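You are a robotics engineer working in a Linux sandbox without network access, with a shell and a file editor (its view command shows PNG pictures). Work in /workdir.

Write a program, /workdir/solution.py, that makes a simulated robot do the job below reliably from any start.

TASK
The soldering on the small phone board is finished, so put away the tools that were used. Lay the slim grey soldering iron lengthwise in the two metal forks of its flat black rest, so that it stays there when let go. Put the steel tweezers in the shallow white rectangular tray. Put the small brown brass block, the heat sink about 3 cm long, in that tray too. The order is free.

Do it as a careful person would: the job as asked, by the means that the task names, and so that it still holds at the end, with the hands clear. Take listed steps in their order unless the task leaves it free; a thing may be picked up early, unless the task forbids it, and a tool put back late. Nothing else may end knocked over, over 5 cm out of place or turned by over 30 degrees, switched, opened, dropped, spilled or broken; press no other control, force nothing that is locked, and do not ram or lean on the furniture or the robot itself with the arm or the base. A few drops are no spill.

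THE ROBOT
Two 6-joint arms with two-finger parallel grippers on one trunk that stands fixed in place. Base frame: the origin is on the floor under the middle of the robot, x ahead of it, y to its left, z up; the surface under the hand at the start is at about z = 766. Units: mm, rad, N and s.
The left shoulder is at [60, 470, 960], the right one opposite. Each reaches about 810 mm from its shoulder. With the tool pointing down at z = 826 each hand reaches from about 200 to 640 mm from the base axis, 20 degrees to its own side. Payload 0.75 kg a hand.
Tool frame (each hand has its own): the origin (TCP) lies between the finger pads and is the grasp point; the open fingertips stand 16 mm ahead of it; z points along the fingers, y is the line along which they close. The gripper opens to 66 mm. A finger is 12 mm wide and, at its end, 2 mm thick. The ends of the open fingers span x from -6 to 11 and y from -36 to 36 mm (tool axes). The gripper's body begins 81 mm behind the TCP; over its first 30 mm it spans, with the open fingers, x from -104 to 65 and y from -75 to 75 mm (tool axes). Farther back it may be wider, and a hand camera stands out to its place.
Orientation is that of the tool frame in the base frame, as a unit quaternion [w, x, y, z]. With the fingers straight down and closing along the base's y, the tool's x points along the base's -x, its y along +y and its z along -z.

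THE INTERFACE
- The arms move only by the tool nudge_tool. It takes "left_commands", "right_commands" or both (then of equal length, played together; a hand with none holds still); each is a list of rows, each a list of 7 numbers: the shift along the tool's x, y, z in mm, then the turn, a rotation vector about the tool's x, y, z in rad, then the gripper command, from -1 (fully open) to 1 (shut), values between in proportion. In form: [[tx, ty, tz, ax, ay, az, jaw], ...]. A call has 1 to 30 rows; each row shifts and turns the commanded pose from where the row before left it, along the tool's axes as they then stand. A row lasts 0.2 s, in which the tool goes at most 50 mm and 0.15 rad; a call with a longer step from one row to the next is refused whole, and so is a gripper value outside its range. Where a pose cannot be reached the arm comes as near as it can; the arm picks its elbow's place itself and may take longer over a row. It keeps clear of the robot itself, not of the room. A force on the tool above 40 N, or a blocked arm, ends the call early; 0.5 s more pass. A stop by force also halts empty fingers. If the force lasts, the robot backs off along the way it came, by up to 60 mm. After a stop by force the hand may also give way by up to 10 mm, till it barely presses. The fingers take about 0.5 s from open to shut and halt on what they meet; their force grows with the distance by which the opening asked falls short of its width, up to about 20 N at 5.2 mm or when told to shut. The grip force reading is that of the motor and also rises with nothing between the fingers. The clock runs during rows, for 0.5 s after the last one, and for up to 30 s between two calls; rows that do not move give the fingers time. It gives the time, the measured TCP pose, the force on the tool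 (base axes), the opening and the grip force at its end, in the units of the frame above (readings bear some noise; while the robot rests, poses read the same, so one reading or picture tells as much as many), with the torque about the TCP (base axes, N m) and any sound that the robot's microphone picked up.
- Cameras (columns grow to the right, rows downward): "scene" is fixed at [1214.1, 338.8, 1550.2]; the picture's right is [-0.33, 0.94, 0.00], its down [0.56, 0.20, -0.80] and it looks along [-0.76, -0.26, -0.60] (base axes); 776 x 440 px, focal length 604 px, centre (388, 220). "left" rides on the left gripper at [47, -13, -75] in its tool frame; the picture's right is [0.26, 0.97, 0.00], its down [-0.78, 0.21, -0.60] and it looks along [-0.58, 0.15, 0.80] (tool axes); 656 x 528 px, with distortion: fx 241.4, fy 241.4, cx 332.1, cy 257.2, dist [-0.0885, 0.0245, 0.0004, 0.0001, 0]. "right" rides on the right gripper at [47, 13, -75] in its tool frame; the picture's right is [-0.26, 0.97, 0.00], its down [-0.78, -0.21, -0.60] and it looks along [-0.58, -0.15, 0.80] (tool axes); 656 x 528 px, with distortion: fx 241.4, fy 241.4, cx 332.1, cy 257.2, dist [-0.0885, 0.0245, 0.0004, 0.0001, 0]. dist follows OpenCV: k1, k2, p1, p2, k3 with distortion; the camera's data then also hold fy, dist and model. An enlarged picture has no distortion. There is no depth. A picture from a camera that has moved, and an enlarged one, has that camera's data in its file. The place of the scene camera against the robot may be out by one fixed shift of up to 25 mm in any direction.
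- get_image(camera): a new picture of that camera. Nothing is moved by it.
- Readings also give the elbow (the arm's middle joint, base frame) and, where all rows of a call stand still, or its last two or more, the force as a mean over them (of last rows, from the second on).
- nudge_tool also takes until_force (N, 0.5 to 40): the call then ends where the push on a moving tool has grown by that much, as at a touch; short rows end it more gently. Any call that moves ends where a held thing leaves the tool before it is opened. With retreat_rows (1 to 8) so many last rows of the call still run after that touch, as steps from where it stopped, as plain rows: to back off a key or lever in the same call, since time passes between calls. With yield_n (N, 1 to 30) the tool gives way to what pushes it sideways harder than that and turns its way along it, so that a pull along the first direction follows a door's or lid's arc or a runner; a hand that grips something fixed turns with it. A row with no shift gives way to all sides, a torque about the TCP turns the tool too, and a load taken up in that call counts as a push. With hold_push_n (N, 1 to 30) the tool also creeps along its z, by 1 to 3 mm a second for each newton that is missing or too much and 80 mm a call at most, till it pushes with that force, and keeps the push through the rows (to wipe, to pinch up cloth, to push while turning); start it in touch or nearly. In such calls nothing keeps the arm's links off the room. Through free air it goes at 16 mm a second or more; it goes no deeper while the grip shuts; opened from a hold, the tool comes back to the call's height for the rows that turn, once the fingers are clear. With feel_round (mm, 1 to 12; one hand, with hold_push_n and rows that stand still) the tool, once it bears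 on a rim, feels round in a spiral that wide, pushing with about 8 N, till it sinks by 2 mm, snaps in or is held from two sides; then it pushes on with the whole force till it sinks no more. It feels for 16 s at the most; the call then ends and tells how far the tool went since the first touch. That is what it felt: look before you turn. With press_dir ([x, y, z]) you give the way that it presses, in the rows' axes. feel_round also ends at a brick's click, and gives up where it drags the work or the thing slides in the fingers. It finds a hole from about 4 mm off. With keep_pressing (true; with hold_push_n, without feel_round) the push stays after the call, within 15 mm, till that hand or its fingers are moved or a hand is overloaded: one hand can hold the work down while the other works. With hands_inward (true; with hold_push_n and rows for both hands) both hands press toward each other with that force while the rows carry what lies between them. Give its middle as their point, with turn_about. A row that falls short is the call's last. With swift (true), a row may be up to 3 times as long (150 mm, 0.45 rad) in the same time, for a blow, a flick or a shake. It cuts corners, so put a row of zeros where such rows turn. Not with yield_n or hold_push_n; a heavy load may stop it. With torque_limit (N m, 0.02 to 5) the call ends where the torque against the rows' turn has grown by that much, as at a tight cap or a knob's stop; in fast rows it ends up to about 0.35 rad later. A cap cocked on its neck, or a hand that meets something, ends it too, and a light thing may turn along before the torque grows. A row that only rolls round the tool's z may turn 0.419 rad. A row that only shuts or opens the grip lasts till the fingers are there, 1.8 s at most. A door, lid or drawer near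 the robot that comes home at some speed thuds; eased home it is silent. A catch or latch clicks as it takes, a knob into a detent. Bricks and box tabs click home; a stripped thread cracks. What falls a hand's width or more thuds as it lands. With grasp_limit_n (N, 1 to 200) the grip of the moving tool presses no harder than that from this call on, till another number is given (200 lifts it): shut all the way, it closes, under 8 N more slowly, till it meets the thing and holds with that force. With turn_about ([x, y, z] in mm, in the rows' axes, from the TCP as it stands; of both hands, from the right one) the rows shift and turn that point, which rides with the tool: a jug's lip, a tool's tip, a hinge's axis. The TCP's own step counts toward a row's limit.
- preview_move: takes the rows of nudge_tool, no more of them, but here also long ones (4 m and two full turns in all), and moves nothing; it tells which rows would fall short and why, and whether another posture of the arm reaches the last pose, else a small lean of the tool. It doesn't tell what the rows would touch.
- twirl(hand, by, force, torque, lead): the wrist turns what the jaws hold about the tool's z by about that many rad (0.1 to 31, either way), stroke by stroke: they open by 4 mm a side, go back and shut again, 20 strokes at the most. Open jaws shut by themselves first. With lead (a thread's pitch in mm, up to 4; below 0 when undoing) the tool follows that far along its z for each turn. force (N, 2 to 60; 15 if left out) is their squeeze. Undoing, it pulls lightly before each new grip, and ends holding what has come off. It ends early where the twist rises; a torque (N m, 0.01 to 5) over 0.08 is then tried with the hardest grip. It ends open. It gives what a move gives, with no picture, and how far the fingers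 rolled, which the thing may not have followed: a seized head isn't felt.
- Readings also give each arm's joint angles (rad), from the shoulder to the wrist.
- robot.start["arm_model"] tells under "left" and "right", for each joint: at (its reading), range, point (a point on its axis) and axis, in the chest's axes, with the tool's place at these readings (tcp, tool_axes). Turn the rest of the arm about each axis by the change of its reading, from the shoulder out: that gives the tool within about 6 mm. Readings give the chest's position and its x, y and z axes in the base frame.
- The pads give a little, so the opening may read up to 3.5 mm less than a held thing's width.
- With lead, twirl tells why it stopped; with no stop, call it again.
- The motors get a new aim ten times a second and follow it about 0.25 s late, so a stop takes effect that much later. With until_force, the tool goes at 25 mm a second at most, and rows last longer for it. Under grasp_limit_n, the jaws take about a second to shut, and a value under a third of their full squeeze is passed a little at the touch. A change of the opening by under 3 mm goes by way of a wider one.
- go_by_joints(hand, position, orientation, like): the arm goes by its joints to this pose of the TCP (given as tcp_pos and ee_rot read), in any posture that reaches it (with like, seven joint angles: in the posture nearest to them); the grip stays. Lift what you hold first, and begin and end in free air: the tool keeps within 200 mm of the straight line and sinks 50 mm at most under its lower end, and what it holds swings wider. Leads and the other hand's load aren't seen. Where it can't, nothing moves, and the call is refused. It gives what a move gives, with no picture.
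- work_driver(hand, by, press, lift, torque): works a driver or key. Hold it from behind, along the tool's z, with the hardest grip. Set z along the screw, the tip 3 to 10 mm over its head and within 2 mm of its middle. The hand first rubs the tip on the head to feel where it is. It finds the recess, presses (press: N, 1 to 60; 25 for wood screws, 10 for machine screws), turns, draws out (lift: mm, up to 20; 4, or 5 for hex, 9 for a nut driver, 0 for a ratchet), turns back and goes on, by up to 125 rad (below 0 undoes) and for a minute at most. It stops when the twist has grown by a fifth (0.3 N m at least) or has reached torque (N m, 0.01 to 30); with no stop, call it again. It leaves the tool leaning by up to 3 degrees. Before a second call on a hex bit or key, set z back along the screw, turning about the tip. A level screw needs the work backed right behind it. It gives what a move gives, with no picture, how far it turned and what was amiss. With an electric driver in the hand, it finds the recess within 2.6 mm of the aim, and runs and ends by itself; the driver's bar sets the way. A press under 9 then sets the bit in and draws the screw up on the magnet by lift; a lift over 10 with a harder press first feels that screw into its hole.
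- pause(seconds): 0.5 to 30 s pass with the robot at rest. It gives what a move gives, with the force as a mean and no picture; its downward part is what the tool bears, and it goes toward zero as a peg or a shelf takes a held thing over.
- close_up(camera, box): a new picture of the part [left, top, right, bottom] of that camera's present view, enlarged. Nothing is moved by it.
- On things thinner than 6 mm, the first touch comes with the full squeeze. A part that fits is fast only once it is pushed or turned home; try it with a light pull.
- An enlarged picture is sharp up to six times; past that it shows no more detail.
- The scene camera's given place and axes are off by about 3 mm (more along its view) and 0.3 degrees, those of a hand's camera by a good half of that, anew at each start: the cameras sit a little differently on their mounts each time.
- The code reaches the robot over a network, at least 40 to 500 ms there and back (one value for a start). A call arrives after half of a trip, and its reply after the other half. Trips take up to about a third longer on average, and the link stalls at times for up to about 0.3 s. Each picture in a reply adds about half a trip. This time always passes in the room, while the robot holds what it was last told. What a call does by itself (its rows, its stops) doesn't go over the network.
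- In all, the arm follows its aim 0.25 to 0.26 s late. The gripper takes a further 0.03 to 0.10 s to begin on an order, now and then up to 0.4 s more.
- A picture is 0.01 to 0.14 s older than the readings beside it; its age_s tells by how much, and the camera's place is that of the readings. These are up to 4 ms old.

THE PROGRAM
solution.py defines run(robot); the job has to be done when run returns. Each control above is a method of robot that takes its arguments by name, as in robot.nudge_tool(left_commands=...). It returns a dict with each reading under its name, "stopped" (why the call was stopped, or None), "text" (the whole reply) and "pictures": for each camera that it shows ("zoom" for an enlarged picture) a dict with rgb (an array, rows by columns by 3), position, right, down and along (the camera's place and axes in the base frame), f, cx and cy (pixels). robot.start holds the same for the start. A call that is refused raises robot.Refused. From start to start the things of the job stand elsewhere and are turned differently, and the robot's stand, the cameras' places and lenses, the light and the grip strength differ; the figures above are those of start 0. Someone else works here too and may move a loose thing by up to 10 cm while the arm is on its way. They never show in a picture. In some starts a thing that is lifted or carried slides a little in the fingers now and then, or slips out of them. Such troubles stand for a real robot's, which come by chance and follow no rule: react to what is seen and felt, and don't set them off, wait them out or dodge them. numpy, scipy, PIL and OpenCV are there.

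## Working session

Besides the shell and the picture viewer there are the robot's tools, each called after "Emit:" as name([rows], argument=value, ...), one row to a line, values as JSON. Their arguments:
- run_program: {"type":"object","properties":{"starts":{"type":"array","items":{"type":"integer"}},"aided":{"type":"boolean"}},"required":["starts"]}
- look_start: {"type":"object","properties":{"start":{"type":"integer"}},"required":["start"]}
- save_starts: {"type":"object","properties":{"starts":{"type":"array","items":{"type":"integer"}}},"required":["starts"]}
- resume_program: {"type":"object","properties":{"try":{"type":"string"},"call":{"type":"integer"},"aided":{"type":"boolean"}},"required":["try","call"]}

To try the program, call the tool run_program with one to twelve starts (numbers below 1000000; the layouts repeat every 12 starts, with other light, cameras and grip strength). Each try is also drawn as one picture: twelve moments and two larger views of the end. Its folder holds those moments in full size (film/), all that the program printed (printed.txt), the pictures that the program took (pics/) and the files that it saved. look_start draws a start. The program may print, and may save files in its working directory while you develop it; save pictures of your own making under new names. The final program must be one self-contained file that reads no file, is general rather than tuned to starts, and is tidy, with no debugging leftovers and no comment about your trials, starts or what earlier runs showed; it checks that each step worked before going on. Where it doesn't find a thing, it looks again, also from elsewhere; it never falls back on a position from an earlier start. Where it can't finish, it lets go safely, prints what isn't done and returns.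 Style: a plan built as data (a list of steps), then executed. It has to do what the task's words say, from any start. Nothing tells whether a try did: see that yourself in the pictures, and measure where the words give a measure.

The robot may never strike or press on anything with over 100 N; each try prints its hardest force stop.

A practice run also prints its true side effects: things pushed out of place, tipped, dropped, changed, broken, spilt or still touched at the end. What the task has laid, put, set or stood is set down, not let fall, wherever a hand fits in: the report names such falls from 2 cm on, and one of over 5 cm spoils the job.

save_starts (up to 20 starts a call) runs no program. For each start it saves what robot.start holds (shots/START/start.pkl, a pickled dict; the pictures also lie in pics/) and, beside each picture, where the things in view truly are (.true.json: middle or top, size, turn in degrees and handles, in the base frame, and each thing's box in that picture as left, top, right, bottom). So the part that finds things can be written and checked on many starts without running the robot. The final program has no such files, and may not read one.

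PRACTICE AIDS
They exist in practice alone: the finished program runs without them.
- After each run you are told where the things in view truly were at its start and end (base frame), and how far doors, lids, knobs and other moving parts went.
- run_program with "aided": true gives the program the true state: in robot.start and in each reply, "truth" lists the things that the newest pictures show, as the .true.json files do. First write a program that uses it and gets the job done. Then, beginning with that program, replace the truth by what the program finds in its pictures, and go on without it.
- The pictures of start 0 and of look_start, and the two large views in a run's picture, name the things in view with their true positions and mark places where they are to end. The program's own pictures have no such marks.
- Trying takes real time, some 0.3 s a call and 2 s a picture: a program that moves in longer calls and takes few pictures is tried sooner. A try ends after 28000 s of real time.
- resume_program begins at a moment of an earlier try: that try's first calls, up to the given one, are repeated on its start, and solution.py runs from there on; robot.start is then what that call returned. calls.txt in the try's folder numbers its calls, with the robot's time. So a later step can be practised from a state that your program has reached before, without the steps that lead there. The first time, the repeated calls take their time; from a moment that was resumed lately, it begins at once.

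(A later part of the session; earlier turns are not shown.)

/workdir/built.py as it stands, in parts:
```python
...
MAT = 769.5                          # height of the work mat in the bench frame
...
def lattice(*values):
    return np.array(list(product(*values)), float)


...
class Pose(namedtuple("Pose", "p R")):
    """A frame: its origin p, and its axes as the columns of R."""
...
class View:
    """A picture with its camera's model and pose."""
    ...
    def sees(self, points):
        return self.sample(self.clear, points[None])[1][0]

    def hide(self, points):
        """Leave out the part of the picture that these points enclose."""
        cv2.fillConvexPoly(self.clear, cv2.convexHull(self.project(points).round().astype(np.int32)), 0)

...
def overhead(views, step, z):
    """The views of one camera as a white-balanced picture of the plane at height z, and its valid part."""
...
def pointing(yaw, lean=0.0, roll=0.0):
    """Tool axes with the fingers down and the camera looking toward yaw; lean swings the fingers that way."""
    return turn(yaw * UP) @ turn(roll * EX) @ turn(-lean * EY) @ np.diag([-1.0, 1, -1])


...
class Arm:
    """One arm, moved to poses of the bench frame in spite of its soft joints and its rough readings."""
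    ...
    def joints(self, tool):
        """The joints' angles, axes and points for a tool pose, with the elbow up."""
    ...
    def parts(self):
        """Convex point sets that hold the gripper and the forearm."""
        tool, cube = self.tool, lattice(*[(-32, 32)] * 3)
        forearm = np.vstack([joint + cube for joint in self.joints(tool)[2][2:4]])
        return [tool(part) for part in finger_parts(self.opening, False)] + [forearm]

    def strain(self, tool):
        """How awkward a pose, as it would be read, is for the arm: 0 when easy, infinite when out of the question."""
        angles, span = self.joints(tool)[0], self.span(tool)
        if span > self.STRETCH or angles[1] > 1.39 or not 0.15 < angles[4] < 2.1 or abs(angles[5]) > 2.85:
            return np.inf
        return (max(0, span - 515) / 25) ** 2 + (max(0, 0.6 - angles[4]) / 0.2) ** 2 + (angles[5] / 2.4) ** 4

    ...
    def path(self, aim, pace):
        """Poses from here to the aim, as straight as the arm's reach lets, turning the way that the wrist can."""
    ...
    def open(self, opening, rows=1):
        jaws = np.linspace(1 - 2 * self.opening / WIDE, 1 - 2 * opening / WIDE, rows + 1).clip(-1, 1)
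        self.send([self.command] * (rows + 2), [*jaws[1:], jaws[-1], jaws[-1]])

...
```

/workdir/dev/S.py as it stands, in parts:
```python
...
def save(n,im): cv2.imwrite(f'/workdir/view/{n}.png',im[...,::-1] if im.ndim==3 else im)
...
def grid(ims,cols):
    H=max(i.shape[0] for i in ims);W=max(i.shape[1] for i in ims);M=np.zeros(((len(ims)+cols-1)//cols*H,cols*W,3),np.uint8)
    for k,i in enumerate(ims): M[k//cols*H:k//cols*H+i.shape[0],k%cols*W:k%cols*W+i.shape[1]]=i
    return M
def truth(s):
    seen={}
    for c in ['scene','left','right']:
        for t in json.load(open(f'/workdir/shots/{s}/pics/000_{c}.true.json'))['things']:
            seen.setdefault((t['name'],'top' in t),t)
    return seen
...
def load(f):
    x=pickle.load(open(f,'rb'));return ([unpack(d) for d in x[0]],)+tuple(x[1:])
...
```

Emit:
run_program(starts=[252,245,267,280,212], aided=true)

```text
start 252: the program ran to its end; ended at 430 s after 202 calls; force stops 0; side effects: none; picture: runs/041_start252/film.png
truly, at the start (base frame, mm): soldering iron middle [362.0, -36.0, 776.0], turned -27.0 degrees; iron rest top [446.0, -51.0, 803.0], turned 150.0 degrees; steel tweezers middle [411.0, 148.0, 775.0], turned 172.0 degrees; parts tray top [460.0, 220.0, 770.0], turned -92.0 degrees; brass heat sink middle [596.0, 88.0, 774.0], turned -32.0 degrees; hot air wand middle [382.0, 381.0, 902.0], turned -96.0 degrees; meter max button middle [458.0, 312.0, 802.0], slid to -0.0 (shut 0.0, open 2.0); red test plug middle [381.0, 332.0, 811.0], turned -99.0 degrees; meter range dial middle [424.0, 343.0, 802.0], turned to -0.0 degrees (shut -120.0, open 120.0); meter hold button middle [466.0, 363.0, 798.0], slid to -0.0 (shut 0.0, open 2.0); black test plug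 middle [371.0, 342.0, 805.0], turned -99.0 degrees; multimeter middle [457.0, 336.0, 781.0], turned -99.0 degrees; parts tray middle [460.0, 220.0, 774.0], turned -90.0 degrees; speaker driver middle [589.0, 217.0, 778.0], turned -90.0 degrees; tweezer leaf middle [402.0, 150.0, 775.0], turned to -0.0 degrees (shut 0.0, open 10.0); iron temperature knob middle [351.0, 462.0, 849.0], turned to 0.0 degrees (shut -120.0, open 120.0)
truly, at the end (base frame, mm): soldering iron middle [431.0, -40.0, 807.0], turned -118.0 degrees; iron rest top [446.0, -51.0, 803.0], turned 150.0 degrees; steel tweezers middle [467.0, 222.0, 775.0], turned -156.0 degrees; parts tray top [462.0, 218.0, 770.0], turned -92.0 degrees; brass heat sink middle [442.0, 184.0, 776.0], turned -11.0 degrees; hot air wand middle [382.0, 381.0, 902.0], turned -96.0 degrees; red test plug middle [381.0, 332.0, 811.0], turned -99.0 degrees; black test plug middle [371.0, 342.0, 805.0], turned -99.0 degrees; glue cap middle [334.0, -259.0, 767.0], turned -93.0 degrees; iron temperature knob middle [351.0, 462.0, 849.0], turned to 0.0 degrees (shut -120.0, open 120.0); glue tube middle [392.0, -262.0, 775.0], turned -93.0 degrees; meter range dial middle [424.0, 343.0, 802.0], turned to -0.0 degrees (shut -120.0, open 120.0); gold usb-c plug middle [388.0, -297.0, 763.0], turned -96.0 degrees; black usb-c plug middle [411.0, -238.0, 763.0], turned -86.0 degrees; meter max button middle [458.0, 312.0, 802.0], slid to -0.0 (shut 0.0, open 2.0); charging port board middle [392.0, -318.0, 760.0], turned -90.0 degrees
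truly, parts that move: meter max button slides from 0 (shut) to 2 (open) mm: -0 at the start, -0 to -0 on the way, -0 at the end; meter range dial turns from -120 (shut) to 120 (open) degrees: -0 at the start, -0 to -0 on the way, -0 at the end; meter hold button slides from 0 (shut) to 2 (open) mm: -0 at the start, -0 to -0 on the way, -0 at the end; tweezer leaf turns from 0 (shut) to 10 (open) degrees: -0 at the start, -0 to 10.5 on the way, -0 at the end; iron temperature knob turns from -120 (shut) to 120 (open) degrees: 0 at the start, 0 to 0 on the way, 0 at the end; uv torch button slides from 0 (shut) to 2 (open) mm: -0 at the start, -0 to -0 on the way, -0 at the end
Setback with the heat sink, at take: it slipped out of the fingers
Done: the soldering iron into the iron rest
Done: the tweezers into the tray
Done: the heat sink into the tray

start 245: the program ran to its end; ended at 362 s after 158 calls; force stops 0; side effects: none; picture: runs/041_start245/film.png
truly, at the start (base frame, mm): soldering iron middle [364.0, -36.0, 776.0], turned -25.0 degrees; iron rest top [445.0, -53.0, 803.0], turned 148.0 degrees; steel tweezers middle [411.0, 149.0, 775.0], turned 172.0 degrees; parts tray top [460.0, 220.0, 770.0], turned -92.0 degrees; brass heat sink middle [519.0, 127.0, 774.0], turned -51.0 degrees; hot air wand middle [382.0, 381.0, 902.0], turned -96.0 degrees; red test plug middle [380.0, 332.0, 811.0], turned -99.0 degrees; tweezer leaf middle [402.0, 151.0, 775.0], turned to -0.0 degrees (shut 0.0, open 10.0); black test plug middle [371.0, 342.0, 805.0], turned -99.0 degrees; meter max button middle [458.0, 312.0, 802.0], slid to -0.0 (shut 0.0, open 2.0); parts tray middle [460.0, 220.0, 774.0], turned -90.0 degrees; meter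 range dial middle [424.0, 343.0, 802.0], turned to -0.0 degrees (shut -120.0, open 120.0); sim holder middle [400.0, 74.0, 772.0], turned -83.0 degrees; phone main board middle [422.0, 83.0, 771.0], turned -83.0 degrees; shield can middle [424.0, 66.0, 772.0], turned -83.0 degrees; multimeter middle [457.0, 336.0, 781.0], turned -99.0 degrees
truly, at the end (base frame, mm): soldering iron middle [431.0, -42.0, 806.0], turned -120.0 degrees; iron rest top [445.0, -54.0, 802.0], turned 148.0 degrees; steel tweezers middle [462.0, 223.0, 775.0], turned -149.0 degrees; parts tray top [460.0, 220.0, 770.0], turned -92.0 degrees; brass heat sink middle [441.0, 184.0, 776.0], turned -12.0 degrees; hot air wand middle [382.0, 381.0, 902.0], turned -96.0 degrees; red test plug middle [380.0, 332.0, 811.0], turned -99.0 degrees; glue cap middle [334.0, -259.0, 767.0], turned -93.0 degrees; black test plug middle [371.0, 342.0, 805.0], turned -99.0 degrees; glue tube middle [392.0, -262.0, 775.0], turned -93.0 degrees; gold usb-c plug middle [388.0, -297.0, 763.0], turned -96.0 degrees; meter range dial middle [424.0, 343.0, 802.0], turned to -0.0 degrees (shut -120.0, open 120.0); black usb-c plug middle [411.0, -238.0, 763.0], turned -86.0 degrees; charging port board middle [392.0, -318.0, 760.0], turned -90.0 degrees; meter max button middle [458.0, 312.0, 802.0], slid to -0.0 (shut 0.0, open 2.0); tweezer leaf middle [454.0, 219.0, 775.0], turned to -0.0 degrees (shut 0.0, open 10.0)
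truly, parts that move: tweezer leaf turns from 0 (shut) to 10 (open) degrees: -0 at the start, -0 to 10.5 on the way, -0 at the end; meter max button slides from 0 (shut) to 2 (open) mm: -0 at the start, -0 to -0 on the way, -0 at the end; meter range dial turns from -120 (shut) to 120 (open) degrees: -0 at the start, -0 to -0 on the way, -0 at the end; iron temperature knob turns from -120 (shut) to 120 (open) degrees: 0 at the start, 0 to 0 on the way, 0 at the end; uv torch button slides from 0 (shut) to 2 (open) mm: -0 at the start, -0 to -0 on the way, -0 at the end
Done: the soldering iron into the iron rest
Done: the tweezers into the tray
Done: the heat sink into the tray

start 267: the program ran to its end; ended at 320 s after 154 calls; force stops 0; side effects: none; picture: runs/041_start267/film.png
truly, at the start (base frame, mm): soldering iron middle [366.0, -87.0, 776.0], turned -23.0 degrees; iron rest top [447.0, -102.0, 804.0], turned 153.0 degrees; steel tweezers middle [411.0, 98.0, 775.0], turned 173.0 degrees; parts tray top [460.0, 170.0, 770.0], turned -92.0 degrees; brass heat sink middle [610.0, 57.0, 774.0], turned 82.0 degrees; hot air wand middle [382.0, 331.0, 902.0], turned -96.0 degrees; red test plug middle [381.0, 282.0, 811.0], turned -99.0 degrees; iron rest middle [459.0, -107.0, 801.0], turned -117.0 degrees; black test plug middle [371.0, 292.0, 805.0], turned -99.0 degrees; dirty usb cable middle [454.0, -167.0, 771.0]; meter max button middle [458.0, 262.0, 802.0], slid to -0.0 (shut 0.0, open 2.0); round opening pick middle [445.0, -200.0, 770.0], turned -90.0 degrees; meter range dial middle [424.0, 293.0, 802.0], turned to -0.0 degrees (shut -120.0, open 120.0); red backing film middle [465.0, -190.0, 770.0], turned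 -90.0 degrees; tweezer leaf middle [402.0, 100.0, 775.0], turned to -0.0 degrees (shut 0.0, open 10.0); parts tray middle [460.0, 170.0, 774.0], turned -90.0 degrees
truly, at the end (base frame, mm): soldering iron middle [431.0, -91.0, 807.0], turned -115.0 degrees; iron rest top [447.0, -100.0, 804.0], turned 152.0 degrees; steel tweezers middle [461.0, 172.0, 775.0], turned -151.0 degrees; parts tray top [460.0, 170.0, 770.0], turned -92.0 degrees; brass heat sink middle [473.0, 204.0, 773.0], turned 120.0 degrees; hot air wand middle [382.0, 331.0, 902.0], turned -96.0 degrees; red test plug middle [381.0, 282.0, 811.0], turned -99.0 degrees; black test plug middle [371.0, 292.0, 805.0], turned -99.0 degrees; iron temperature knob middle [351.0, 412.0, 849.0], turned to 0.0 degrees (shut -120.0, open 120.0); glue cap middle [334.0, -309.0, 767.0], turned -93.0 degrees; meter range dial middle [424.0, 293.0, 802.0], turned to -0.0 degrees (shut -120.0, open 120.0); iron switch middle [354.0, 411.0, 801.0], slid to -0.0 (shut 0.0, open 12.0); meter max button middle [458.0, 262.0, 802.0], slid to -0.0 (shut 0.0, open 2.0); glue tube middle [392.0, -312.0, 775.0], turned -93.0 degrees; black usb-c plug middle [411.0, -288.0, 763.0], turned -86.0 degrees; hot air switch middle [351.0, 455.0, 801.0], slid to -0.0 (shut 0.0, open 12.0)
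truly, parts that move: meter max button slides from 0 (shut) to 2 (open) mm: -0 at the start, -0 to -0 on the way, -0 at the end; meter range dial turns from -120 (shut) to 120 (open) degrees: -0 at the start, -0 to -0 on the way, -0 at the end; tweezer leaf turns from 0 (shut) to 10 (open) degrees: -0 at the start, -0 to 10.5 on the way, -0 at the end; uv torch button slides from 0 (shut) to 2 (open) mm: -0 at the start, -0 to -0 on the way, -0 at the end; iron temperature knob turns from -120 (shut) to 120 (open) degrees: 0 at the start, 0 to 0 on the way, 0 at the end; air flow knob turns from -120 (shut) to 120 (open) degrees: -120 at the start, -120 to -120 on the way, -120 at the end; meter hold button slides from 0 (shut) to 2 (open) mm: -0 at the start, -0 to -0 on the way, -0 at the end; iron switch slides from 0 (shut) to 12 (open) mm: -0 at the start, -0 to -0 on the way, -0 at the end
Done: the soldering iron into the iron rest
Done: the tweezers into the tray
Done: the heat sink into the tray

start 280: the program ran to its end; ended at 529 s after 237 calls; force stops 0; side effects: none; picture: runs/041_start280/film.png
truly, at the start (base frame, mm): soldering iron middle [362.0, -36.0, 776.0], turned -27.0 degrees; iron rest top [446.0, -51.0, 803.0], turned 150.0 degrees; steel tweezers middle [411.0, 148.0, 775.0], turned 173.0 degrees; parts tray top [460.0, 220.0, 770.0], turned -92.0 degrees; brass heat sink middle [592.0, 126.0, 774.0], turned 161.0 degrees; hot air wand middle [382.0, 381.0, 902.0], turned -96.0 degrees; red test plug middle [381.0, 332.0, 811.0], turned -99.0 degrees; meter max button middle [458.0, 312.0, 802.0], slid to -0.0 (shut 0.0, open 2.0); meter range dial middle [424.0, 343.0, 802.0], turned to -0.0 degrees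 (shut -120.0, open 120.0); black test plug middle [371.0, 342.0, 805.0], turned -99.0 degrees; meter hold button middle [466.0, 363.0, 798.0], slid to -0.0 (shut 0.0, open 2.0); multimeter middle [457.0, 336.0, 781.0], turned -99.0 degrees; parts tray middle [460.0, 220.0, 774.0], turned -90.0 degrees; iron rest middle [458.0, -58.0, 800.0], turned -119.0 degrees; iron temperature knob middle [351.0, 462.0, 849.0], turned to 0.0 degrees (shut -120.0, open 120.0); dirty usb cable middle [454.0, -117.0, 771.0]
truly, at the end (base frame, mm): soldering iron middle [432.0, -40.0, 806.0], turned -119.0 degrees; iron rest top [446.0, -52.0, 803.0], turned 150.0 degrees; steel tweezers middle [458.0, 226.0, 775.0], turned -152.0 degrees; parts tray top [459.0, 221.0, 770.0], turned -92.0 degrees; brass heat sink middle [473.0, 255.0, 773.0], turned -132.0 degrees; hot air wand middle [382.0, 381.0, 902.0], turned -96.0 degrees; red test plug middle [381.0, 332.0, 811.0], turned -99.0 degrees; glue cap middle [334.0, -259.0, 767.0], turned -93.0 degrees; black test plug middle [371.0, 342.0, 805.0], turned -99.0 degrees; glue tube middle [392.0, -262.0, 775.0], turned -93.0 degrees; meter range dial middle [424.0, 343.0, 802.0], turned to -0.0 degrees (shut -120.0, open 120.0); gold usb-c plug middle [388.0, -297.0, 763.0], turned -96.0 degrees; black usb-c plug middle [411.0, -238.0, 763.0], turned -86.0 degrees; charging port board middle [392.0, -318.0, 760.0], turned -90.0 degrees; meter max button middle [458.0, 312.0, 802.0], slid to -0.0 (shut 0.0, open 2.0); tweezer leaf middle [450.0, 223.0, 775.0], turned to -0.0 degrees (shut 0.0, open 10.0)
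truly, parts that move: meter max button slides from 0 (shut) to 2 (open) mm: -0 at the start, -0 to -0 on the way, -0 at the end; meter range dial turns from -120 (shut) to 120 (open) degrees: -0 at the start, -0 to -0 on the way, -0 at the end; meter hold button slides from 0 (shut) to 2 (open) mm: -0 at the start, -0 to -0 on the way, -0 at the end; iron temperature knob turns from -120 (shut) to 120 (open) degrees: 0 at the start, 0 to 0 on the way, 0 at the end; tweezer leaf turns from 0 (shut) to 10 (open) degrees: -0 at the start, -0 to 10.5 on the way, -0 at the end; uv torch button slides from 0 (shut) to 2 (open) mm: -0 at the start, -0 to -0 on the way, -0 at the end
Setback with the tweezers, at approach: no tweezers in the place last seen
Setback with the tweezers, at review: no tray in the place last seen
Done: the soldering iron into the iron rest
Done: the tweezers into the tray
Done: the heat sink into the tray

start 212: the program ran to its end; ended at 370 s after 152 calls; force stops 0; side effects: none; picture: runs/041_start212/film.png
truly, at the start (base frame, mm): soldering iron middle [416.0, -37.0, 776.0], turned -23.0 degrees; iron rest top [497.0, -52.0, 804.0], turned 153.0 degrees; steel tweezers middle [461.0, 148.0, 775.0], turned 172.0 degrees; parts tray top [510.0, 220.0, 770.0], turned -92.0 degrees; brass heat sink middle [568.0, 121.0, 774.0], turned -51.0 degrees; hot air wand middle [432.0, 381.0, 902.0], turned -96.0 degrees; red test plug middle [431.0, 332.0, 811.0], turned -99.0 degrees; black test plug middle [421.0, 342.0, 805.0], turned -99.0 degrees; meter range dial middle [474.0, 343.0, 802.0], turned to -0.0 degrees (shut -120.0, open 120.0); meter max button middle [508.0, 312.0, 802.0], slid to -0.0 (shut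 0.0, open 2.0); tweezer leaf middle [452.0, 150.0, 775.0], turned to -0.0 degrees (shut 0.0, open 10.0); iron temperature knob middle [401.0, 462.0, 849.0], turned to 0.0 degrees (shut -120.0, open 120.0); parts tray middle [510.0, 220.0, 774.0], turned -90.0 degrees; multimeter middle [507.0, 336.0, 781.0], turned -99.0 degrees; sim holder middle [450.0, 74.0, 772.0], turned -83.0 degrees; iron switch middle [404.0, 461.0, 801.0], slid to -0.0 (shut 0.0, open 12.0)
truly, at the end (base frame, mm): soldering iron middle [481.0, -42.0, 807.0], turned -109.0 degrees; iron rest top [497.0, -49.0, 804.0], turned 153.0 degrees; steel tweezers middle [517.0, 220.0, 775.0], turned 150.0 degrees; parts tray top [510.0, 220.0, 770.0], turned -92.0 degrees; brass heat sink middle [527.0, 183.0, 776.0], turned -11.0 degrees; hot air wand middle [432.0, 381.0, 902.0], turned -96.0 degrees; glue cap middle [384.0, -259.0, 767.0], turned -93.0 degrees; red test plug middle [431.0, 332.0, 811.0], turned -99.0 degrees; black test plug middle [421.0, 342.0, 805.0], turned -99.0 degrees; glue tube middle [442.0, -262.0, 775.0], turned -93.0 degrees; gold usb-c plug middle [438.0, -297.0, 763.0], turned -96.0 degrees; iron temperature knob middle [401.0, 462.0, 849.0], turned to 0.0 degrees (shut -120.0, open 120.0); charging port board middle [442.0, -318.0, 760.0], turned -90.0 degrees; black usb-c plug middle [461.0, -238.0, 763.0], turned -86.0 degrees; meter range dial middle [474.0, 343.0, 802.0], turned to -0.0 degrees (shut -120.0, open 120.0); meter max button middle [508.0, 312.0, 802.0], slid to -0.0 (shut 0.0, open 2.0)
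truly, parts that move: meter range dial turns from -120 (shut) to 120 (open) degrees: -0 at the start, -0 to -0 on the way, -0 at the end; meter max button slides from 0 (shut) to 2 (open) mm: -0 at the start, -0 to -0 on the way, -0 at the end; tweezer leaf turns from 0 (shut) to 10 (open) degrees: -0 at the start, -0 to 10.5 on the way, -0 at the end; iron temperature knob turns from -120 (shut) to 120 (open) degrees: 0 at the start, 0 to 0 on the way, 0 at the end; iron switch slides from 0 (shut) to 12 (open) mm: -0 at the start, -0 to -0 on the way, -0 at the end; air flow knob turns from -120 (shut) to 120 (open) degrees: -120 at the start, -120 to -120 on the way, -120 at the end; uv torch button slides from 0 (shut) to 2 (open) mm: -0 at the start, -0 to -0 on the way, -0 at the end
Done: the soldering iron into the iron rest
Done: the tweezers into the tray
Done: the heat sink into the tray
```

```bash
cd /workdir && grep -v "stroke\|rough" runs/041_start252/log.txt | grep -B26 -A3 "SETBACK" | cut -c1-200; echo; grep -v "stroke" runs/041_start280/log.txt | grep  "tweez\|SETB\|tray" | cut -c1-150 | head -50; cat > /tmp/t.py <<'E'
import sys,re; sys.path.insert(0,'dev')
exec(open('dev/S.py').read())
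ims=[]
for r in ('252','245','267','280'):
    v,n=load(sorted(glob.glob(f'runs/041_start{r}/survey*.pkl'))[0])
    ims.append((overhead(v[:n],1.2,MAT)[0].clip(0,1)*255).astype(np.uint8))
save('a',grid(ims,2))
E
python3 /tmp/t.py
```

```text
99 218s STEP let_go tweezers
100 222s     TRUTH steel tweezers (467. 222. 775. -156.)
100 222s     TRUTH parts tray (461. 219. 770. -92.)
100 222s     TRUTH parts tray (461. 219. 774. -90.)
100 222s opened 24.6 19.
101 225s STEP check tweezers
102 225s   locate left [463.7 218.8 830.7] ([-0.62 -3.26 -0.4   1.09 -0.29 -0.84] [4.98 6.56 1.71])
103 225s confirm tray 0.7 [ 0.05 -0.54  1.55  0.24 -0.43  0.48] [473.83 206.48 768.39]
103 225s confirm tweezers 0.7 [ 0.43  1.11 -0.18  0.24 -0.01 -6.94] [474.21 208.4  777.2 ]
103 225s check True [ 1.34 -0.55  8.82]@-156.5,[ 0.04 -0.56]
103 225s STEP choose_grasp heat sink
103 225s grasp left ((0 0 0) [0. 1. 0.] 17.5 2.4 0. [-1. -0. -0.]) 13.424 [608.46  77.71 788.81] yaw -20 z [ 0.47 -0.17 -0.87] span 566 q [-0.64  1.21  0.73  0.19  0.75 -0.39]
103 225s STEP approach heat sink
111 248s   locate left [597.9  98.4 823.2] ([ 0.06  0.31  0.06 -0.02  0.18  0.01] [0.55 0.82 0.54])
112 248s confirm heat sink 0.73 [ 0.34 -0.03  0.04 -0.14  0.04 -0.54] [611.73  76.59 773.14]
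117 257s   locate left [600.   98.6 802.8] ([-0.32 -0.03 -0.18  0.24  0.11  0.29] [0.66 0.88 0.6 ])
118 257s confirm heat sink 0.67 [ 0.11 -0.13  0.12 -0.08  0.13 -0.88] [611.85  76.46 773.26]
122 264s   locate left [600.   98.7 788.5] ([-0.1   0.33  0.07 -0.06  0.02  0.08] [0.7  1.35 0.58])
123 264s confirm heat sink 0.65 [ 0.76 -0.14 -0.52 -0.06 -0.01  0.87] [612.61  76.32 772.75]
125 269s STEP take heat sink
125 269s at grasp [ 0.57  0.21  0.83 -0.   -0.   -0.  ]
126 272s     TRUTH brass heat sink (597. 89. 774. -34.)
126 272s closed 16.
127 275s     TRUTH brass heat sink (590. 91. 774. -29.)
127 275s STOP stopped in row 10 (left hand): the held thing left the tool; the commanded pose is now the measured one chest axes: [[1.0, 0.0, 0.0], [0.0, 1.0, 0.0], [0.0, 0.0, 1.0]]
stopped in row 10 (left hand): the held thing left the tool; the commanded pose is now the measured one
128 277s SETBACK it slipped out of the fingers
128 277s STEP look_round soldering iron
151 314s   survey left [369.8 158.7 946.6] ([ 11.75 -19.13   1.93  -0.13  -2.83   1.15] [0.5  0.96 0.73])
151 314s   survey left [489.5 150.6 935.6] ([ 11.98 -19.95   3.9   -0.24  -2.81   0.94] [0.62 1.05 0.75])

1 2s     TRUTH steel tweezers (411. 148. 775. 173.)
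1 2s     TRUTH parts tray (460. 220. 770. -92.)
10 16s     TRUTH parts tray (460. 220. 774. -90.)
23 37s   rough tray 0.61 [468.57 215.19 759.44]@-90.3,[-4.68  1.56]
23 37s   rough tray 0.31 [ 437.05 -182.27  768.59]@-147.4,[-3.88  5.2 ]
23 37s   rough tray 0.575 [467.35 214.59 763.28]@-91.3,[-1.72  2.31]
23 37s   rough tray 0.458 [470.25 215.11 754.39]@-91.0,[-1.68  4.05]
23 37s   rough tray 0.541 [465.47 214.67 763.25]@-90.5,[-5.03  1.3 ]
23 37s   rough tray 0.395 [457.35 211.73 785.8 ]@-91.0,[-12.31   2.34]
23 37s detect tray 0.435 [470.87 215.84 752.56]@-91.9,[0.88 4.04]
23 37s STEP find tweezers
23 37s   rough tray 0.595 [466.37 217.19 764.26]@91.2,[0.82 1.34]
23 37s detect tray 0.642 [467.93 216.81 760.1 ]@-90.5,[ 4.37 -0.34]
23 37s   rough tweezers 0.765 [413.17 145.84 773.54]@-97.3,[ 1.17 -2.48]
23 37s detect tweezers 0.766 [413.17 145.85 773.55]@-97.3,[ 1.18 -2.46]
44 97s confirm tray 0.7 [-0.96 -0.39  2.02  0.07  1.08  0.12] [466.97 216.43 762.12]
44 97s confirm tweezers 0.81 [-0.08  0.12  0.28  0.06  0.12 -0.1 ] [413.09 145.97 773.83]
86 198s STEP choose_grasp tweezers
86 198s STEP approach tweezers
97 229s confirm tweezers 0.66 [ 3.9   5.22 -3.03  0.53 -0.18 -0.2 ] [417.   151.18 770.8 ]
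97 229s SETBACK no tweezers in the place last seen
121 270s confirm tray 0.74 [ 0.85  1.13 -0.18  1.92 -0.77  0.45] [467.82 217.55 761.94]
121 270s STEP find tweezers
121 270s   rough tweezers 0.696 [413.53 144.78 772.85]@-98.1,[ 1.7  -2.44]
121 270s detect tweezers 0.715 [414.23 144.08 772.33]@-97.1,[-2.14  9.5 ]
121 270s STEP choose_grasp tweezers
121 270s STEP approach tweezers
127 304s confirm tweezers 0.65 [ 0.37  0.36  1.32 -0.26  0.08 -0.  ] [414.59 144.44 773.65]
131 310s confirm tweezers 0.71 [ 0.21  1.83 -0.19  0.17  0.03 -0.32] [414.81 146.27 773.45]
134 314s confirm tweezers 0.8 [ 0.37 -0.02 -0.08  0.07  0.03  0.  ] [415.18 146.25 773.38]
136 320s STEP take tweezers
137 324s     TRUTH steel tweezers (409. 149. 775. 167.)
138 326s     TRUTH steel tweezers (407. 151. 779. 167.)
139 329s     TRUTH steel tweezers (409. 149. 789. 167.)
141 329s inspect tweezers 0.65 (22 24 23 24 22 24 19 23 25 24 25) [-0.03  0.12 -0.6   0.01  0.96  0.6 ] [415.55 146.15 787.69] opening 1.2
141 329s STEP carry tweezers
142 335s     TRUTH steel tweezers (408. 149. 800. 167.)
143 341s     TRUTH steel tweezers (456. 222. 802. -156.)
143 341s STEP set_down tweezers
145 341s inspect tweezers 0.75 (38 42 38 40 37 41 34 40 44 42 40) [ 0.65  0.51  1.63  0.05 -0.04 -0.42] [463.37 220.1  797.32] opening 1.2
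145 341s confirm tray 0.74 [-1.11  1.65  2.35 -0.19  0.25  0.04] [466.71 219.21 764.3 ]
146 346s     TRUTH steel tweezers (456. 222. 792. -156.)
147 348s     TRUTH steel tweezers (455. 223. 790. -156.)
148 348s     TRUTH steel tweezers (455. 223. 789. -156.)
149 348s inspect tweezers 0.7 (53 53 54 50 39 51 36 39 55 48 35) [ 0.22  0.02  0.48  0.01 -0.57  0.12] [462.04 220.85 784.31] opening 1.2
149 348s confirm tray 0.75 [ 0.07 -0.02  0.2  -0.15 -0.19 -0.13] [466.78 219.18 764.49]
150 354s     TRUTH steel tweezers (455. 223. 779. -156.)
151 356s     TRUTH steel tweezers (455. 222. 780. -156.)
152 357s     TRUTH steel tweezers (458. 221. 782. -156.)
154 357s inspect tweezers 0.65 (50 50 49 47 37 45 32 39 51 48 38) [-0.24  0.02  0.57  0.01  0.08  0.13] [464.43 219.23 775.93] opening 1.2
```

View /workdir/view/a.png

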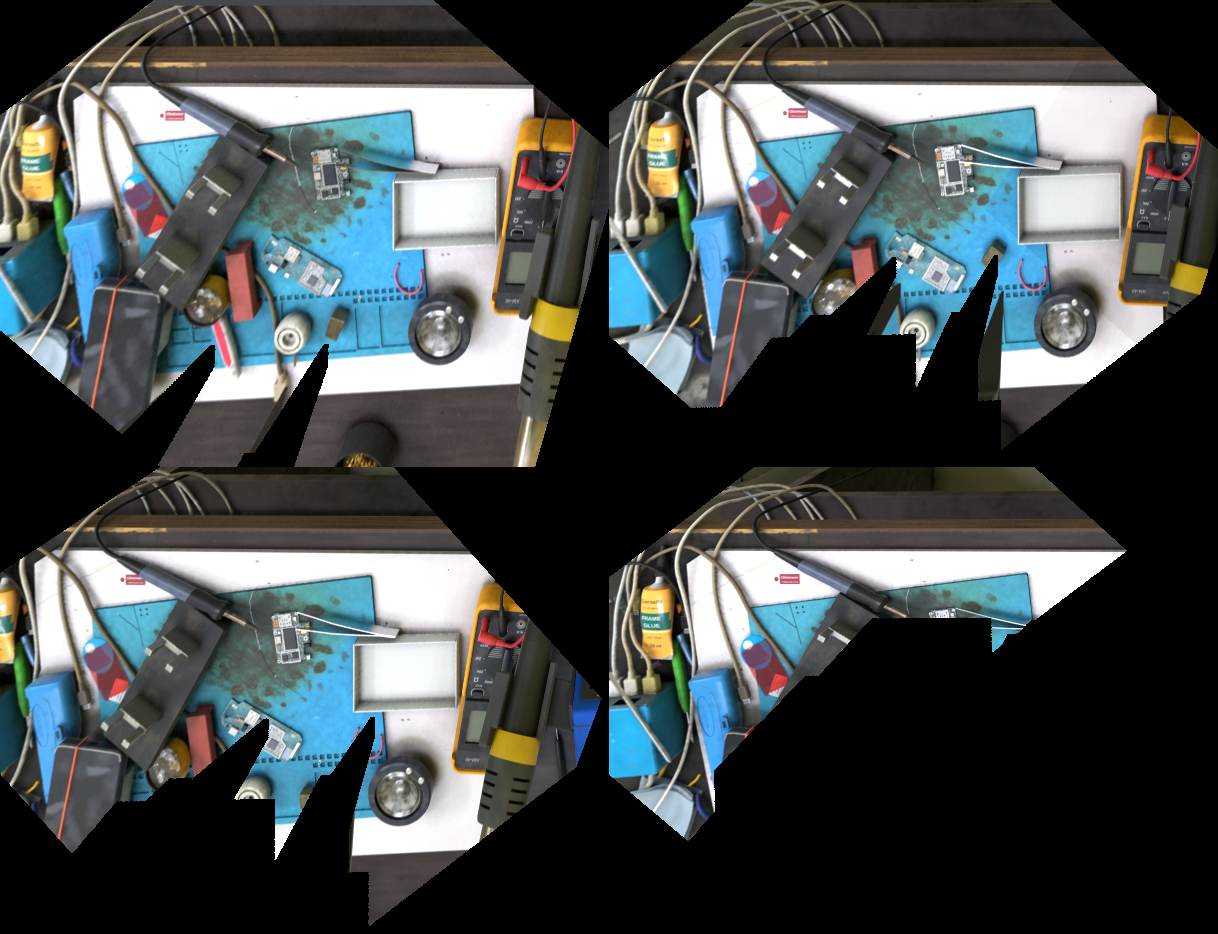

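```bash
cd /workdir && cat > /tmp/t.py <<'E'
import sys,re; sys.path.insert(0,'dev')
exec(open('dev/S.py').read())
class R: pass
S={}
for f in glob.glob('shots/*/start.pkl'): S[int(f.split('/')[1])]=pickle.load(open(f,'rb'))
for h in ('left','right'):
    P=np.array([s[h+'_tcp_pos'] for s in S.values()]); print(h,P.min(0),P.max(0))
tall={}
for s in list(S)[:60]:
    for (n,top),t in truth(s).items():
        if not top and 'size' in t and t['centre'][2]+max(t['size'])/2>880: tall[n]=(t['centre'],t['size'])
print(tall)
pts=lattice(range(350,660,20),range(-130,310,20),(MAT,))
C=[(250,230,1060),(330,380,1100),(400,400,1100),(300,430,1100),(450,330,1120),(480,150,1100),(200,100,1060)]
S[1023]=dict(S[0]); j=json.load(open('runs/030_start1023/pics/000_scene.json')); S[1023]['pictures']={**S[0]['pictures'],'scene':{**S[0]['pictures']['scene'],**j}}
for k,s in sorted(S.items()):
    r=R(); r.start=s
    for h in ('left','right'):
        a=Arm(r,h); row=[]
        for x,y,z in C:
            a.read=Pose(np.array([x,y*a.side,z],float),pointing(0)); v=View(s['pictures']['scene']); b=v.sees(pts).sum()
            cube=lattice(*[(-32,32)]*3)
            for p in a.parts()+[np.vstack([q+cube for q in a.joints(a.read)[2][1:3]])]: v.hide(p)
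            row.append(1-v.sees(pts).sum()/b)
            if row[0]<0.02: break
        if row[0]>=0.02: print(k,h,v.pose.p.round(),np.array(row))
print([a.strain(Pose(np.array([x,y*a.side,z],float),pointing(0))) for x,y,z in C])
E
python3 /tmp/t.py
```

```text
left [306.9 115.6 962.4] [ 477.   379.1 1071. ]
right [ 270.3 -739.   932.7] [ 436.5  -23.  1069.2]
{'iron rest': ([457.0, -57.0, 801.0], [70.0, 170.0, 43.0]), 'hot air wand': ([382.0, 381.0, 902.0], [44.0, 260.0, 42.0]), 'rework station': ([470.0, 480.0, 851.0], [254.0, 261.0, 183.0]), 'soldering mat': ([514.0, 22.0, 768.0], [341.0, 286.0, 4.0])}
240 left [-111.  468. 1338.] [0.05 0.   0.   0.01 0.03 0.32 0.52]
245 left [-126.  421. 1384.] [0.11 0.   0.   0.   0.   0.22 0.31]
267 left [ -79.  420. 1343.] [0.1  0.   0.   0.   0.   0.25 0.41]
280 left [ -32.  389. 1467.] [0.73 0.   0.   0.   0.   0.31 0.99]
1023 right [  70. -291. 1513.] [0.43 0.   0.   0.   0.   0.01 0.76]
[np.float64(0.019854725206767915), np.float64(0.0003225762880455695), np.float64(5.117161829250453e-05), np.float64(2.238436821872236e-05), np.float64(1.813266049681754), inf, np.float64(0.06436013334044435)]
```

```bash
cd /workdir && wc -l src/* && cat src/50_arm*
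```

```text
  104 src/10_head.py
  233 src/20_view.py
  206 src/30_shapes.py
  189 src/40_find.py
  213 src/50_arm.py
  109 src/55_plan.py
  449 src/60_work.py
 1503 total
# ---------------------------------------------------------------- the arms

def pointing(yaw, lean=0.0, roll=0.0):
    """Tool axes with the fingers down and the camera looking toward yaw; lean swings the fingers that way."""
    return turn(yaw * UP) @ turn(roll * EX) @ turn(-lean * EY) @ np.diag([-1.0, 1, -1])


Fix = namedtuple("Fix", "read camera covariance")


class Arm:
    """One arm, moved to poses of the bench frame in spite of its soft joints and its rough readings."""

    # How far the command must lead each joint to turn it backward, and forward, against friction and weight.
    LEADS = np.array([(-3, -28, -2, -4, -13, -4), (3, 15, 14, 4, -2, 4)]) / 1000
    # Expected errors of the readings: of the six joints, and the shift and the turn of the bench frame.
    DOUBTS = np.r_[np.array([0.7, 0.7, 0.9, 2.2, 2.2, 2.6]) * DEG, 18, 18, 5, 0.01, 0.01, 0.01]
    STRETCH = 592                                   # the farthest that the wrist works from the shoulder

    def __init__(self, robot, name):
        self.robot, self.name, self.side = robot, name, 1 if name == "left" else -1
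        model = robot.start["arm_model"][name]
        joints = np.vstack([np.array(model["point"])[[1, 3, 5]], model["tcp"]]) + robot.start["chest position"]
        self.shoulder, self.links = joints[0], norm(np.diff(joints, axis=0))
        self.note(robot.start)
        self.command, self.jaw = self.read, -1.0
        self.mount = self.read.inverse() @ View(robot.start["pictures"][name]).pose
        self.leads, self.fixes, self.offset = self.LEADS.copy(), [], np.zeros(6)
        self.load, self.grip = None, None           # the kind of thing held, and its pose in the tool frame
        self.release = WIDE                         # the opening that lets it go

    def note(self, reply):
        w, *v = reply[self.name + "_ee_rot"]
        self.read = Pose(np.array(reply[self.name + "_tcp_pos"], float), turn(unit(v) * 2 * np.arctan2(norm(v), w)))
        self.opening = reply[self.name + "_opening"]

    def calibrate(self, views):
        """Find how the camera sits to the fingertips, from its views of them, which are posed in the tool frame."""
        fingers = best(fit(fingers_shape(self.opening), level(x, y, 0), views, (2, 2, 2, 0.002, 0.002, 0.002), 2.0)
                       for x, y in lattice((-2, 0, 2), (-2, 0, 2)))
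        LOG("mount", self.name, fingers.pose.p, fingers.support)  #DEV
        self.mount = fingers.pose.inverse() @ self.mount

    def wrist(self, tool):
        return tool.p - self.links[2] * tool.R[:, 2]

    def span(self, tool):
        return norm(self.wrist(tool) - self.shoulder)

    def drawn_in(self, tool, span):
        """The pose, shifted so that the wrist is no farther from the shoulder than span."""
        return Pose(tool.p - unit(self.wrist(tool) - self.shoulder) * max(0, self.span(tool) - span), tool.R)

    def joints(self, tool):
        """The joints' angles, axes and points for a tool pose, with the elbow up."""
        upper, lower, _ = self.links
        wrist, span, fingers = self.wrist(tool), self.span(tool), tool.R[:, 2]
        ahead, side, _ = turn(bearing(wrist - self.shoulder) * UP).T
        rise = np.arccos(np.clip((upper ** 2 + span ** 2 - lower ** 2) / (2 * upper * span), -1, 1))
        elbow = self.shoulder + turn(-rise * side) @ (wrist - self.shoulder) * upper / span
        forearm = unit(wrist - elbow)
        hinge = unit(np.cross(forearm, fingers))
        axes = np.array([UP, side, side, forearm, hinge, fingers])
        before = np.array([EX, UP, elbow - self.shoulder, side, forearm, hinge])
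        after = np.array([ahead, elbow - self.shoulder, forearm, hinge, fingers, tool.R[:, 1]])
        angles = np.arctan2((np.cross(before, after) * axes).sum(1), (before * after).sum(1))
        return angles, axes, np.array([self.shoulder, self.shoulder, elbow, wrist, wrist, wrist])

    def parts(self):
        """Convex point sets that hold the gripper and the forearm."""
        tool, cube = self.tool, lattice(*[(-32, 32)] * 3)
        forearm = np.vstack([joint + cube for joint in self.joints(tool)[2][2:4]])
        return [tool(part) for part in finger_parts(self.opening, False)] + [forearm]

    def strain(self, tool):
        """How awkward a pose, as it would be read, is for the arm: 0 when easy, infinite when out of the question."""
        angles, span = self.joints(tool)[0], self.span(tool)
        if span > self.STRETCH or angles[1] > 1.39 or not 0.15 < angles[4] < 2.1 or abs(angles[5]) > 2.85:
            return np.inf
        return (max(0, span - 515) / 25) ** 2 + (max(0, 0.6 - angles[4]) / 0.2) ** 2 + (angles[5] / 2.4) ** 4

    def error(self, read):
        """What must be added to a read pose to get the true one, as the located pictures, the near ones most, tell."""
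        def basis(pose):
            _, axes, points = self.joints(pose)
            axes, points = np.vstack([axes, np.eye(3)]), np.vstack([points, np.tile([450, 0, MAT], (3, 1))])
            turns = np.hstack([np.cross(axes, pose.p - points), axes]).T
            return np.hstack([turns[:, :6], np.eye(6, 3), turns[:, 6:]])

        normal, pull = np.diag(self.DOUBTS ** -2), np.zeros(12)
        for fix in self.fixes:
            tool = fix.camera @ self.mount.inverse()
            lever = np.eye(6)
            lever[:3, 3:] = np.cross(np.eye(3), tool.p - fix.camera.p).T
            away = norm((read - fix.read) * np.repeat([1, 100], 3))
            unmodelled = np.diag(np.repeat([0.15, 0.001], 3) * (1 + away / 25)) ** 2
            slope = basis(fix.read)
            weighted = slope.T @ np.linalg.inv(lever @ fix.covariance @ lever.T + unmodelled)
            normal, pull = normal + weighted @ slope, pull + weighted @ (tool - fix.read)
        return basis(read) @ np.linalg.solve(normal, pull)

    @property
    def tool(self):
        return self.read.moved(self.error(self.read))

    def reading(self, tool):
        """What the arm will read when the tool is at this pose."""
        return tool.moved(-self.error(tool.moved(-self.error(tool))))

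    def led(self, pose, leads):
        """The command whose joints lead those of the pose by so much."""
        _, axes, points = self.joints(pose)
        for point, vector in zip(points[::-1], (axes * leads[:, None])[::-1]):
            pose = pose.swung(point, vector)
        return pose

    def send(self, commands, jaws=None):
        """Play the commanded poses, a row each. Gives whether they ran to their end."""
        rows, before = [], (self.command, self.jaw)
        for k, pose in enumerate(commands):
            step = self.command.inverse() @ pose
            self.command, self.jaw = pose, self.jaw if jaws is None else jaws[k]
            rows.append([float(value) for value in (*step.p, *turn_vector(step.R), self.jaw)])
            if len(rows) == 30 or k == len(commands) - 1:
                try:
                    reply = self.robot.nudge_tool(**{self.name + "_commands": rows})
                except self.robot.Refused as refusal:
                    self.command, self.jaw = before
                    raise Setback(str(refusal)) from refusal
                before = self.command, self.jaw
                self.note(reply)
                if reply["stopped"] or "out of reach" in reply["text"]:
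                    LOG("STOP", reply["stopped"], reply["text"][reply["text"].find("chest axes"):])  #DEV
                    self.command = self.read
                    return False
                rows = []
        return True

    def path(self, aim, pace):
        """Poses from here to the aim, as straight as the arm's reach lets, turning the way that the wrist can."""
        start = self.read

        def heading(pose):
            outward = bearing(pose.p - self.shoulder)
            return outward + wrap(bearing(pose.R[:, 1]) - np.pi / 2 - outward)

        spin = (heading(aim) - heading(start)) * UP
        tilt = turn_vector(turn(-spin) @ aim.R @ start.R.T)
        length = max(norm(aim.p - start.p), 280 * (norm(spin) + norm(tilt)))
        shares = (1 - np.cos(np.linspace(0, np.pi, 3 + int(np.pi / 2 * length / pace)))) / 2
        line = [Pose(start.p + s * (aim.p - start.p), turn(s * spin) @ turn(s * tilt) @ start.R) for s in shares]
        spans = np.interp(shares, (0, 1), np.maximum([self.span(start), self.span(aim)], 560))
        return list(map(self.drawn_in, line, spans))

    def stroke(self, aim, pace):
        """Go to a read pose once, each joint led by its friction, and learn from where the joints come to rest."""
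        path = self.path(aim, pace)
        angles = np.array([self.joints(pose)[0] for pose in path])
        steps = np.diff(angles, axis=0)
        ways = np.sign(steps) * (abs(steps).sum(0) > [0.0005, 0.0006, 0.001, 0.002, 0.002, 0.003])
        middle, half = self.leads.mean(0), np.diff(self.leads, axis=0)[0] / 2
        commands = [self.led(pose, middle + half * way) for pose, way in zip(path, [ways[0] * 0.8, *ways])]
        if not self.send(commands + [commands[-1], self.led(aim, middle)]):
            return False
        short = angles[-1] - self.joints(self.read)[0]
        self.leads = np.clip(self.leads + 0.8 * short * (ways[-1] == [[-1], [1]]),
                             self.LEADS - 0.016, self.LEADS + 0.016)
        LOG("  stroke", self.name, len(commands), ways[-1].astype(int), (short * 1000).round(1), "miss", (aim - self.read)[:3], quiet=1)  #DEV
        return True

    def move(self, tool, pace=28.0, within=6.0, strokes=5):
        """Bring the tool to a pose of the bench frame. pace: the longest step, in mm a row."""
        aim, stops = self.reading(tool), 0
        if self.span(aim) > self.STRETCH + 30:
            raise Setback(f"the {self.name} arm does not reach")
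        aim = self.drawn_in(aim, self.STRETCH + 6)
        for count in range(strokes):
            stops += not self.stroke(aim, pace)
            if self.load and self.opening < EMPTY:
                self.load = None
                self.open(self.release, rows=4)
                raise Setback("it slipped out of the fingers")
            miss = norm((aim - self.read) * np.repeat([1, 60], 3))
            if miss < within + 0.3 * count or stops > 2:
                break
        if miss > within + 12:
            raise Setback(f"the {self.name} arm was held up")

    def open(self, opening, rows=1):
        jaws = np.linspace(1 - 2 * self.opening / WIDE, 1 - 2 * opening / WIDE, rows + 1).clip(-1, 1)
        self.send([self.command] * (rows + 2), [*jaws[1:], jaws[-1], jaws[-1]])

    def travel(self, goal):
        """Take the empty hand to a pose, over all that stands on the mat."""
        tool = self.tool
        if tool.p[2] < MAT + 85:
            self.move(tool.raised(MAT + 95 - tool.p[2]), 20)
        self.move(goal.raised(max(0, MAT + 95 - goal.p[2])), 38)

    def park(self):
        """Draw the empty hand back. It first leaves the bench's side: upward at the start, later inward."""
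        tool, home = self.tool, Pose(np.array([250.0, 230 * self.side, 1060]), pointing(0))
        if norm(tool.p - home.p) > 30:
            outward = self.side * tool.p[1] - 150
            if outward > 0 and self.fixes:
                self.travel(Pose(tool.p - min(outward, 60) * self.side * EY, tool.R))
            elif outward > 0 and tool.p[2] < home.p[2]:
                self.move(tool.raised(home.p[2] - tool.p[2]))
            self.travel(home)
        if self.opening < WIDE - 1:
            self.open(WIDE)
```

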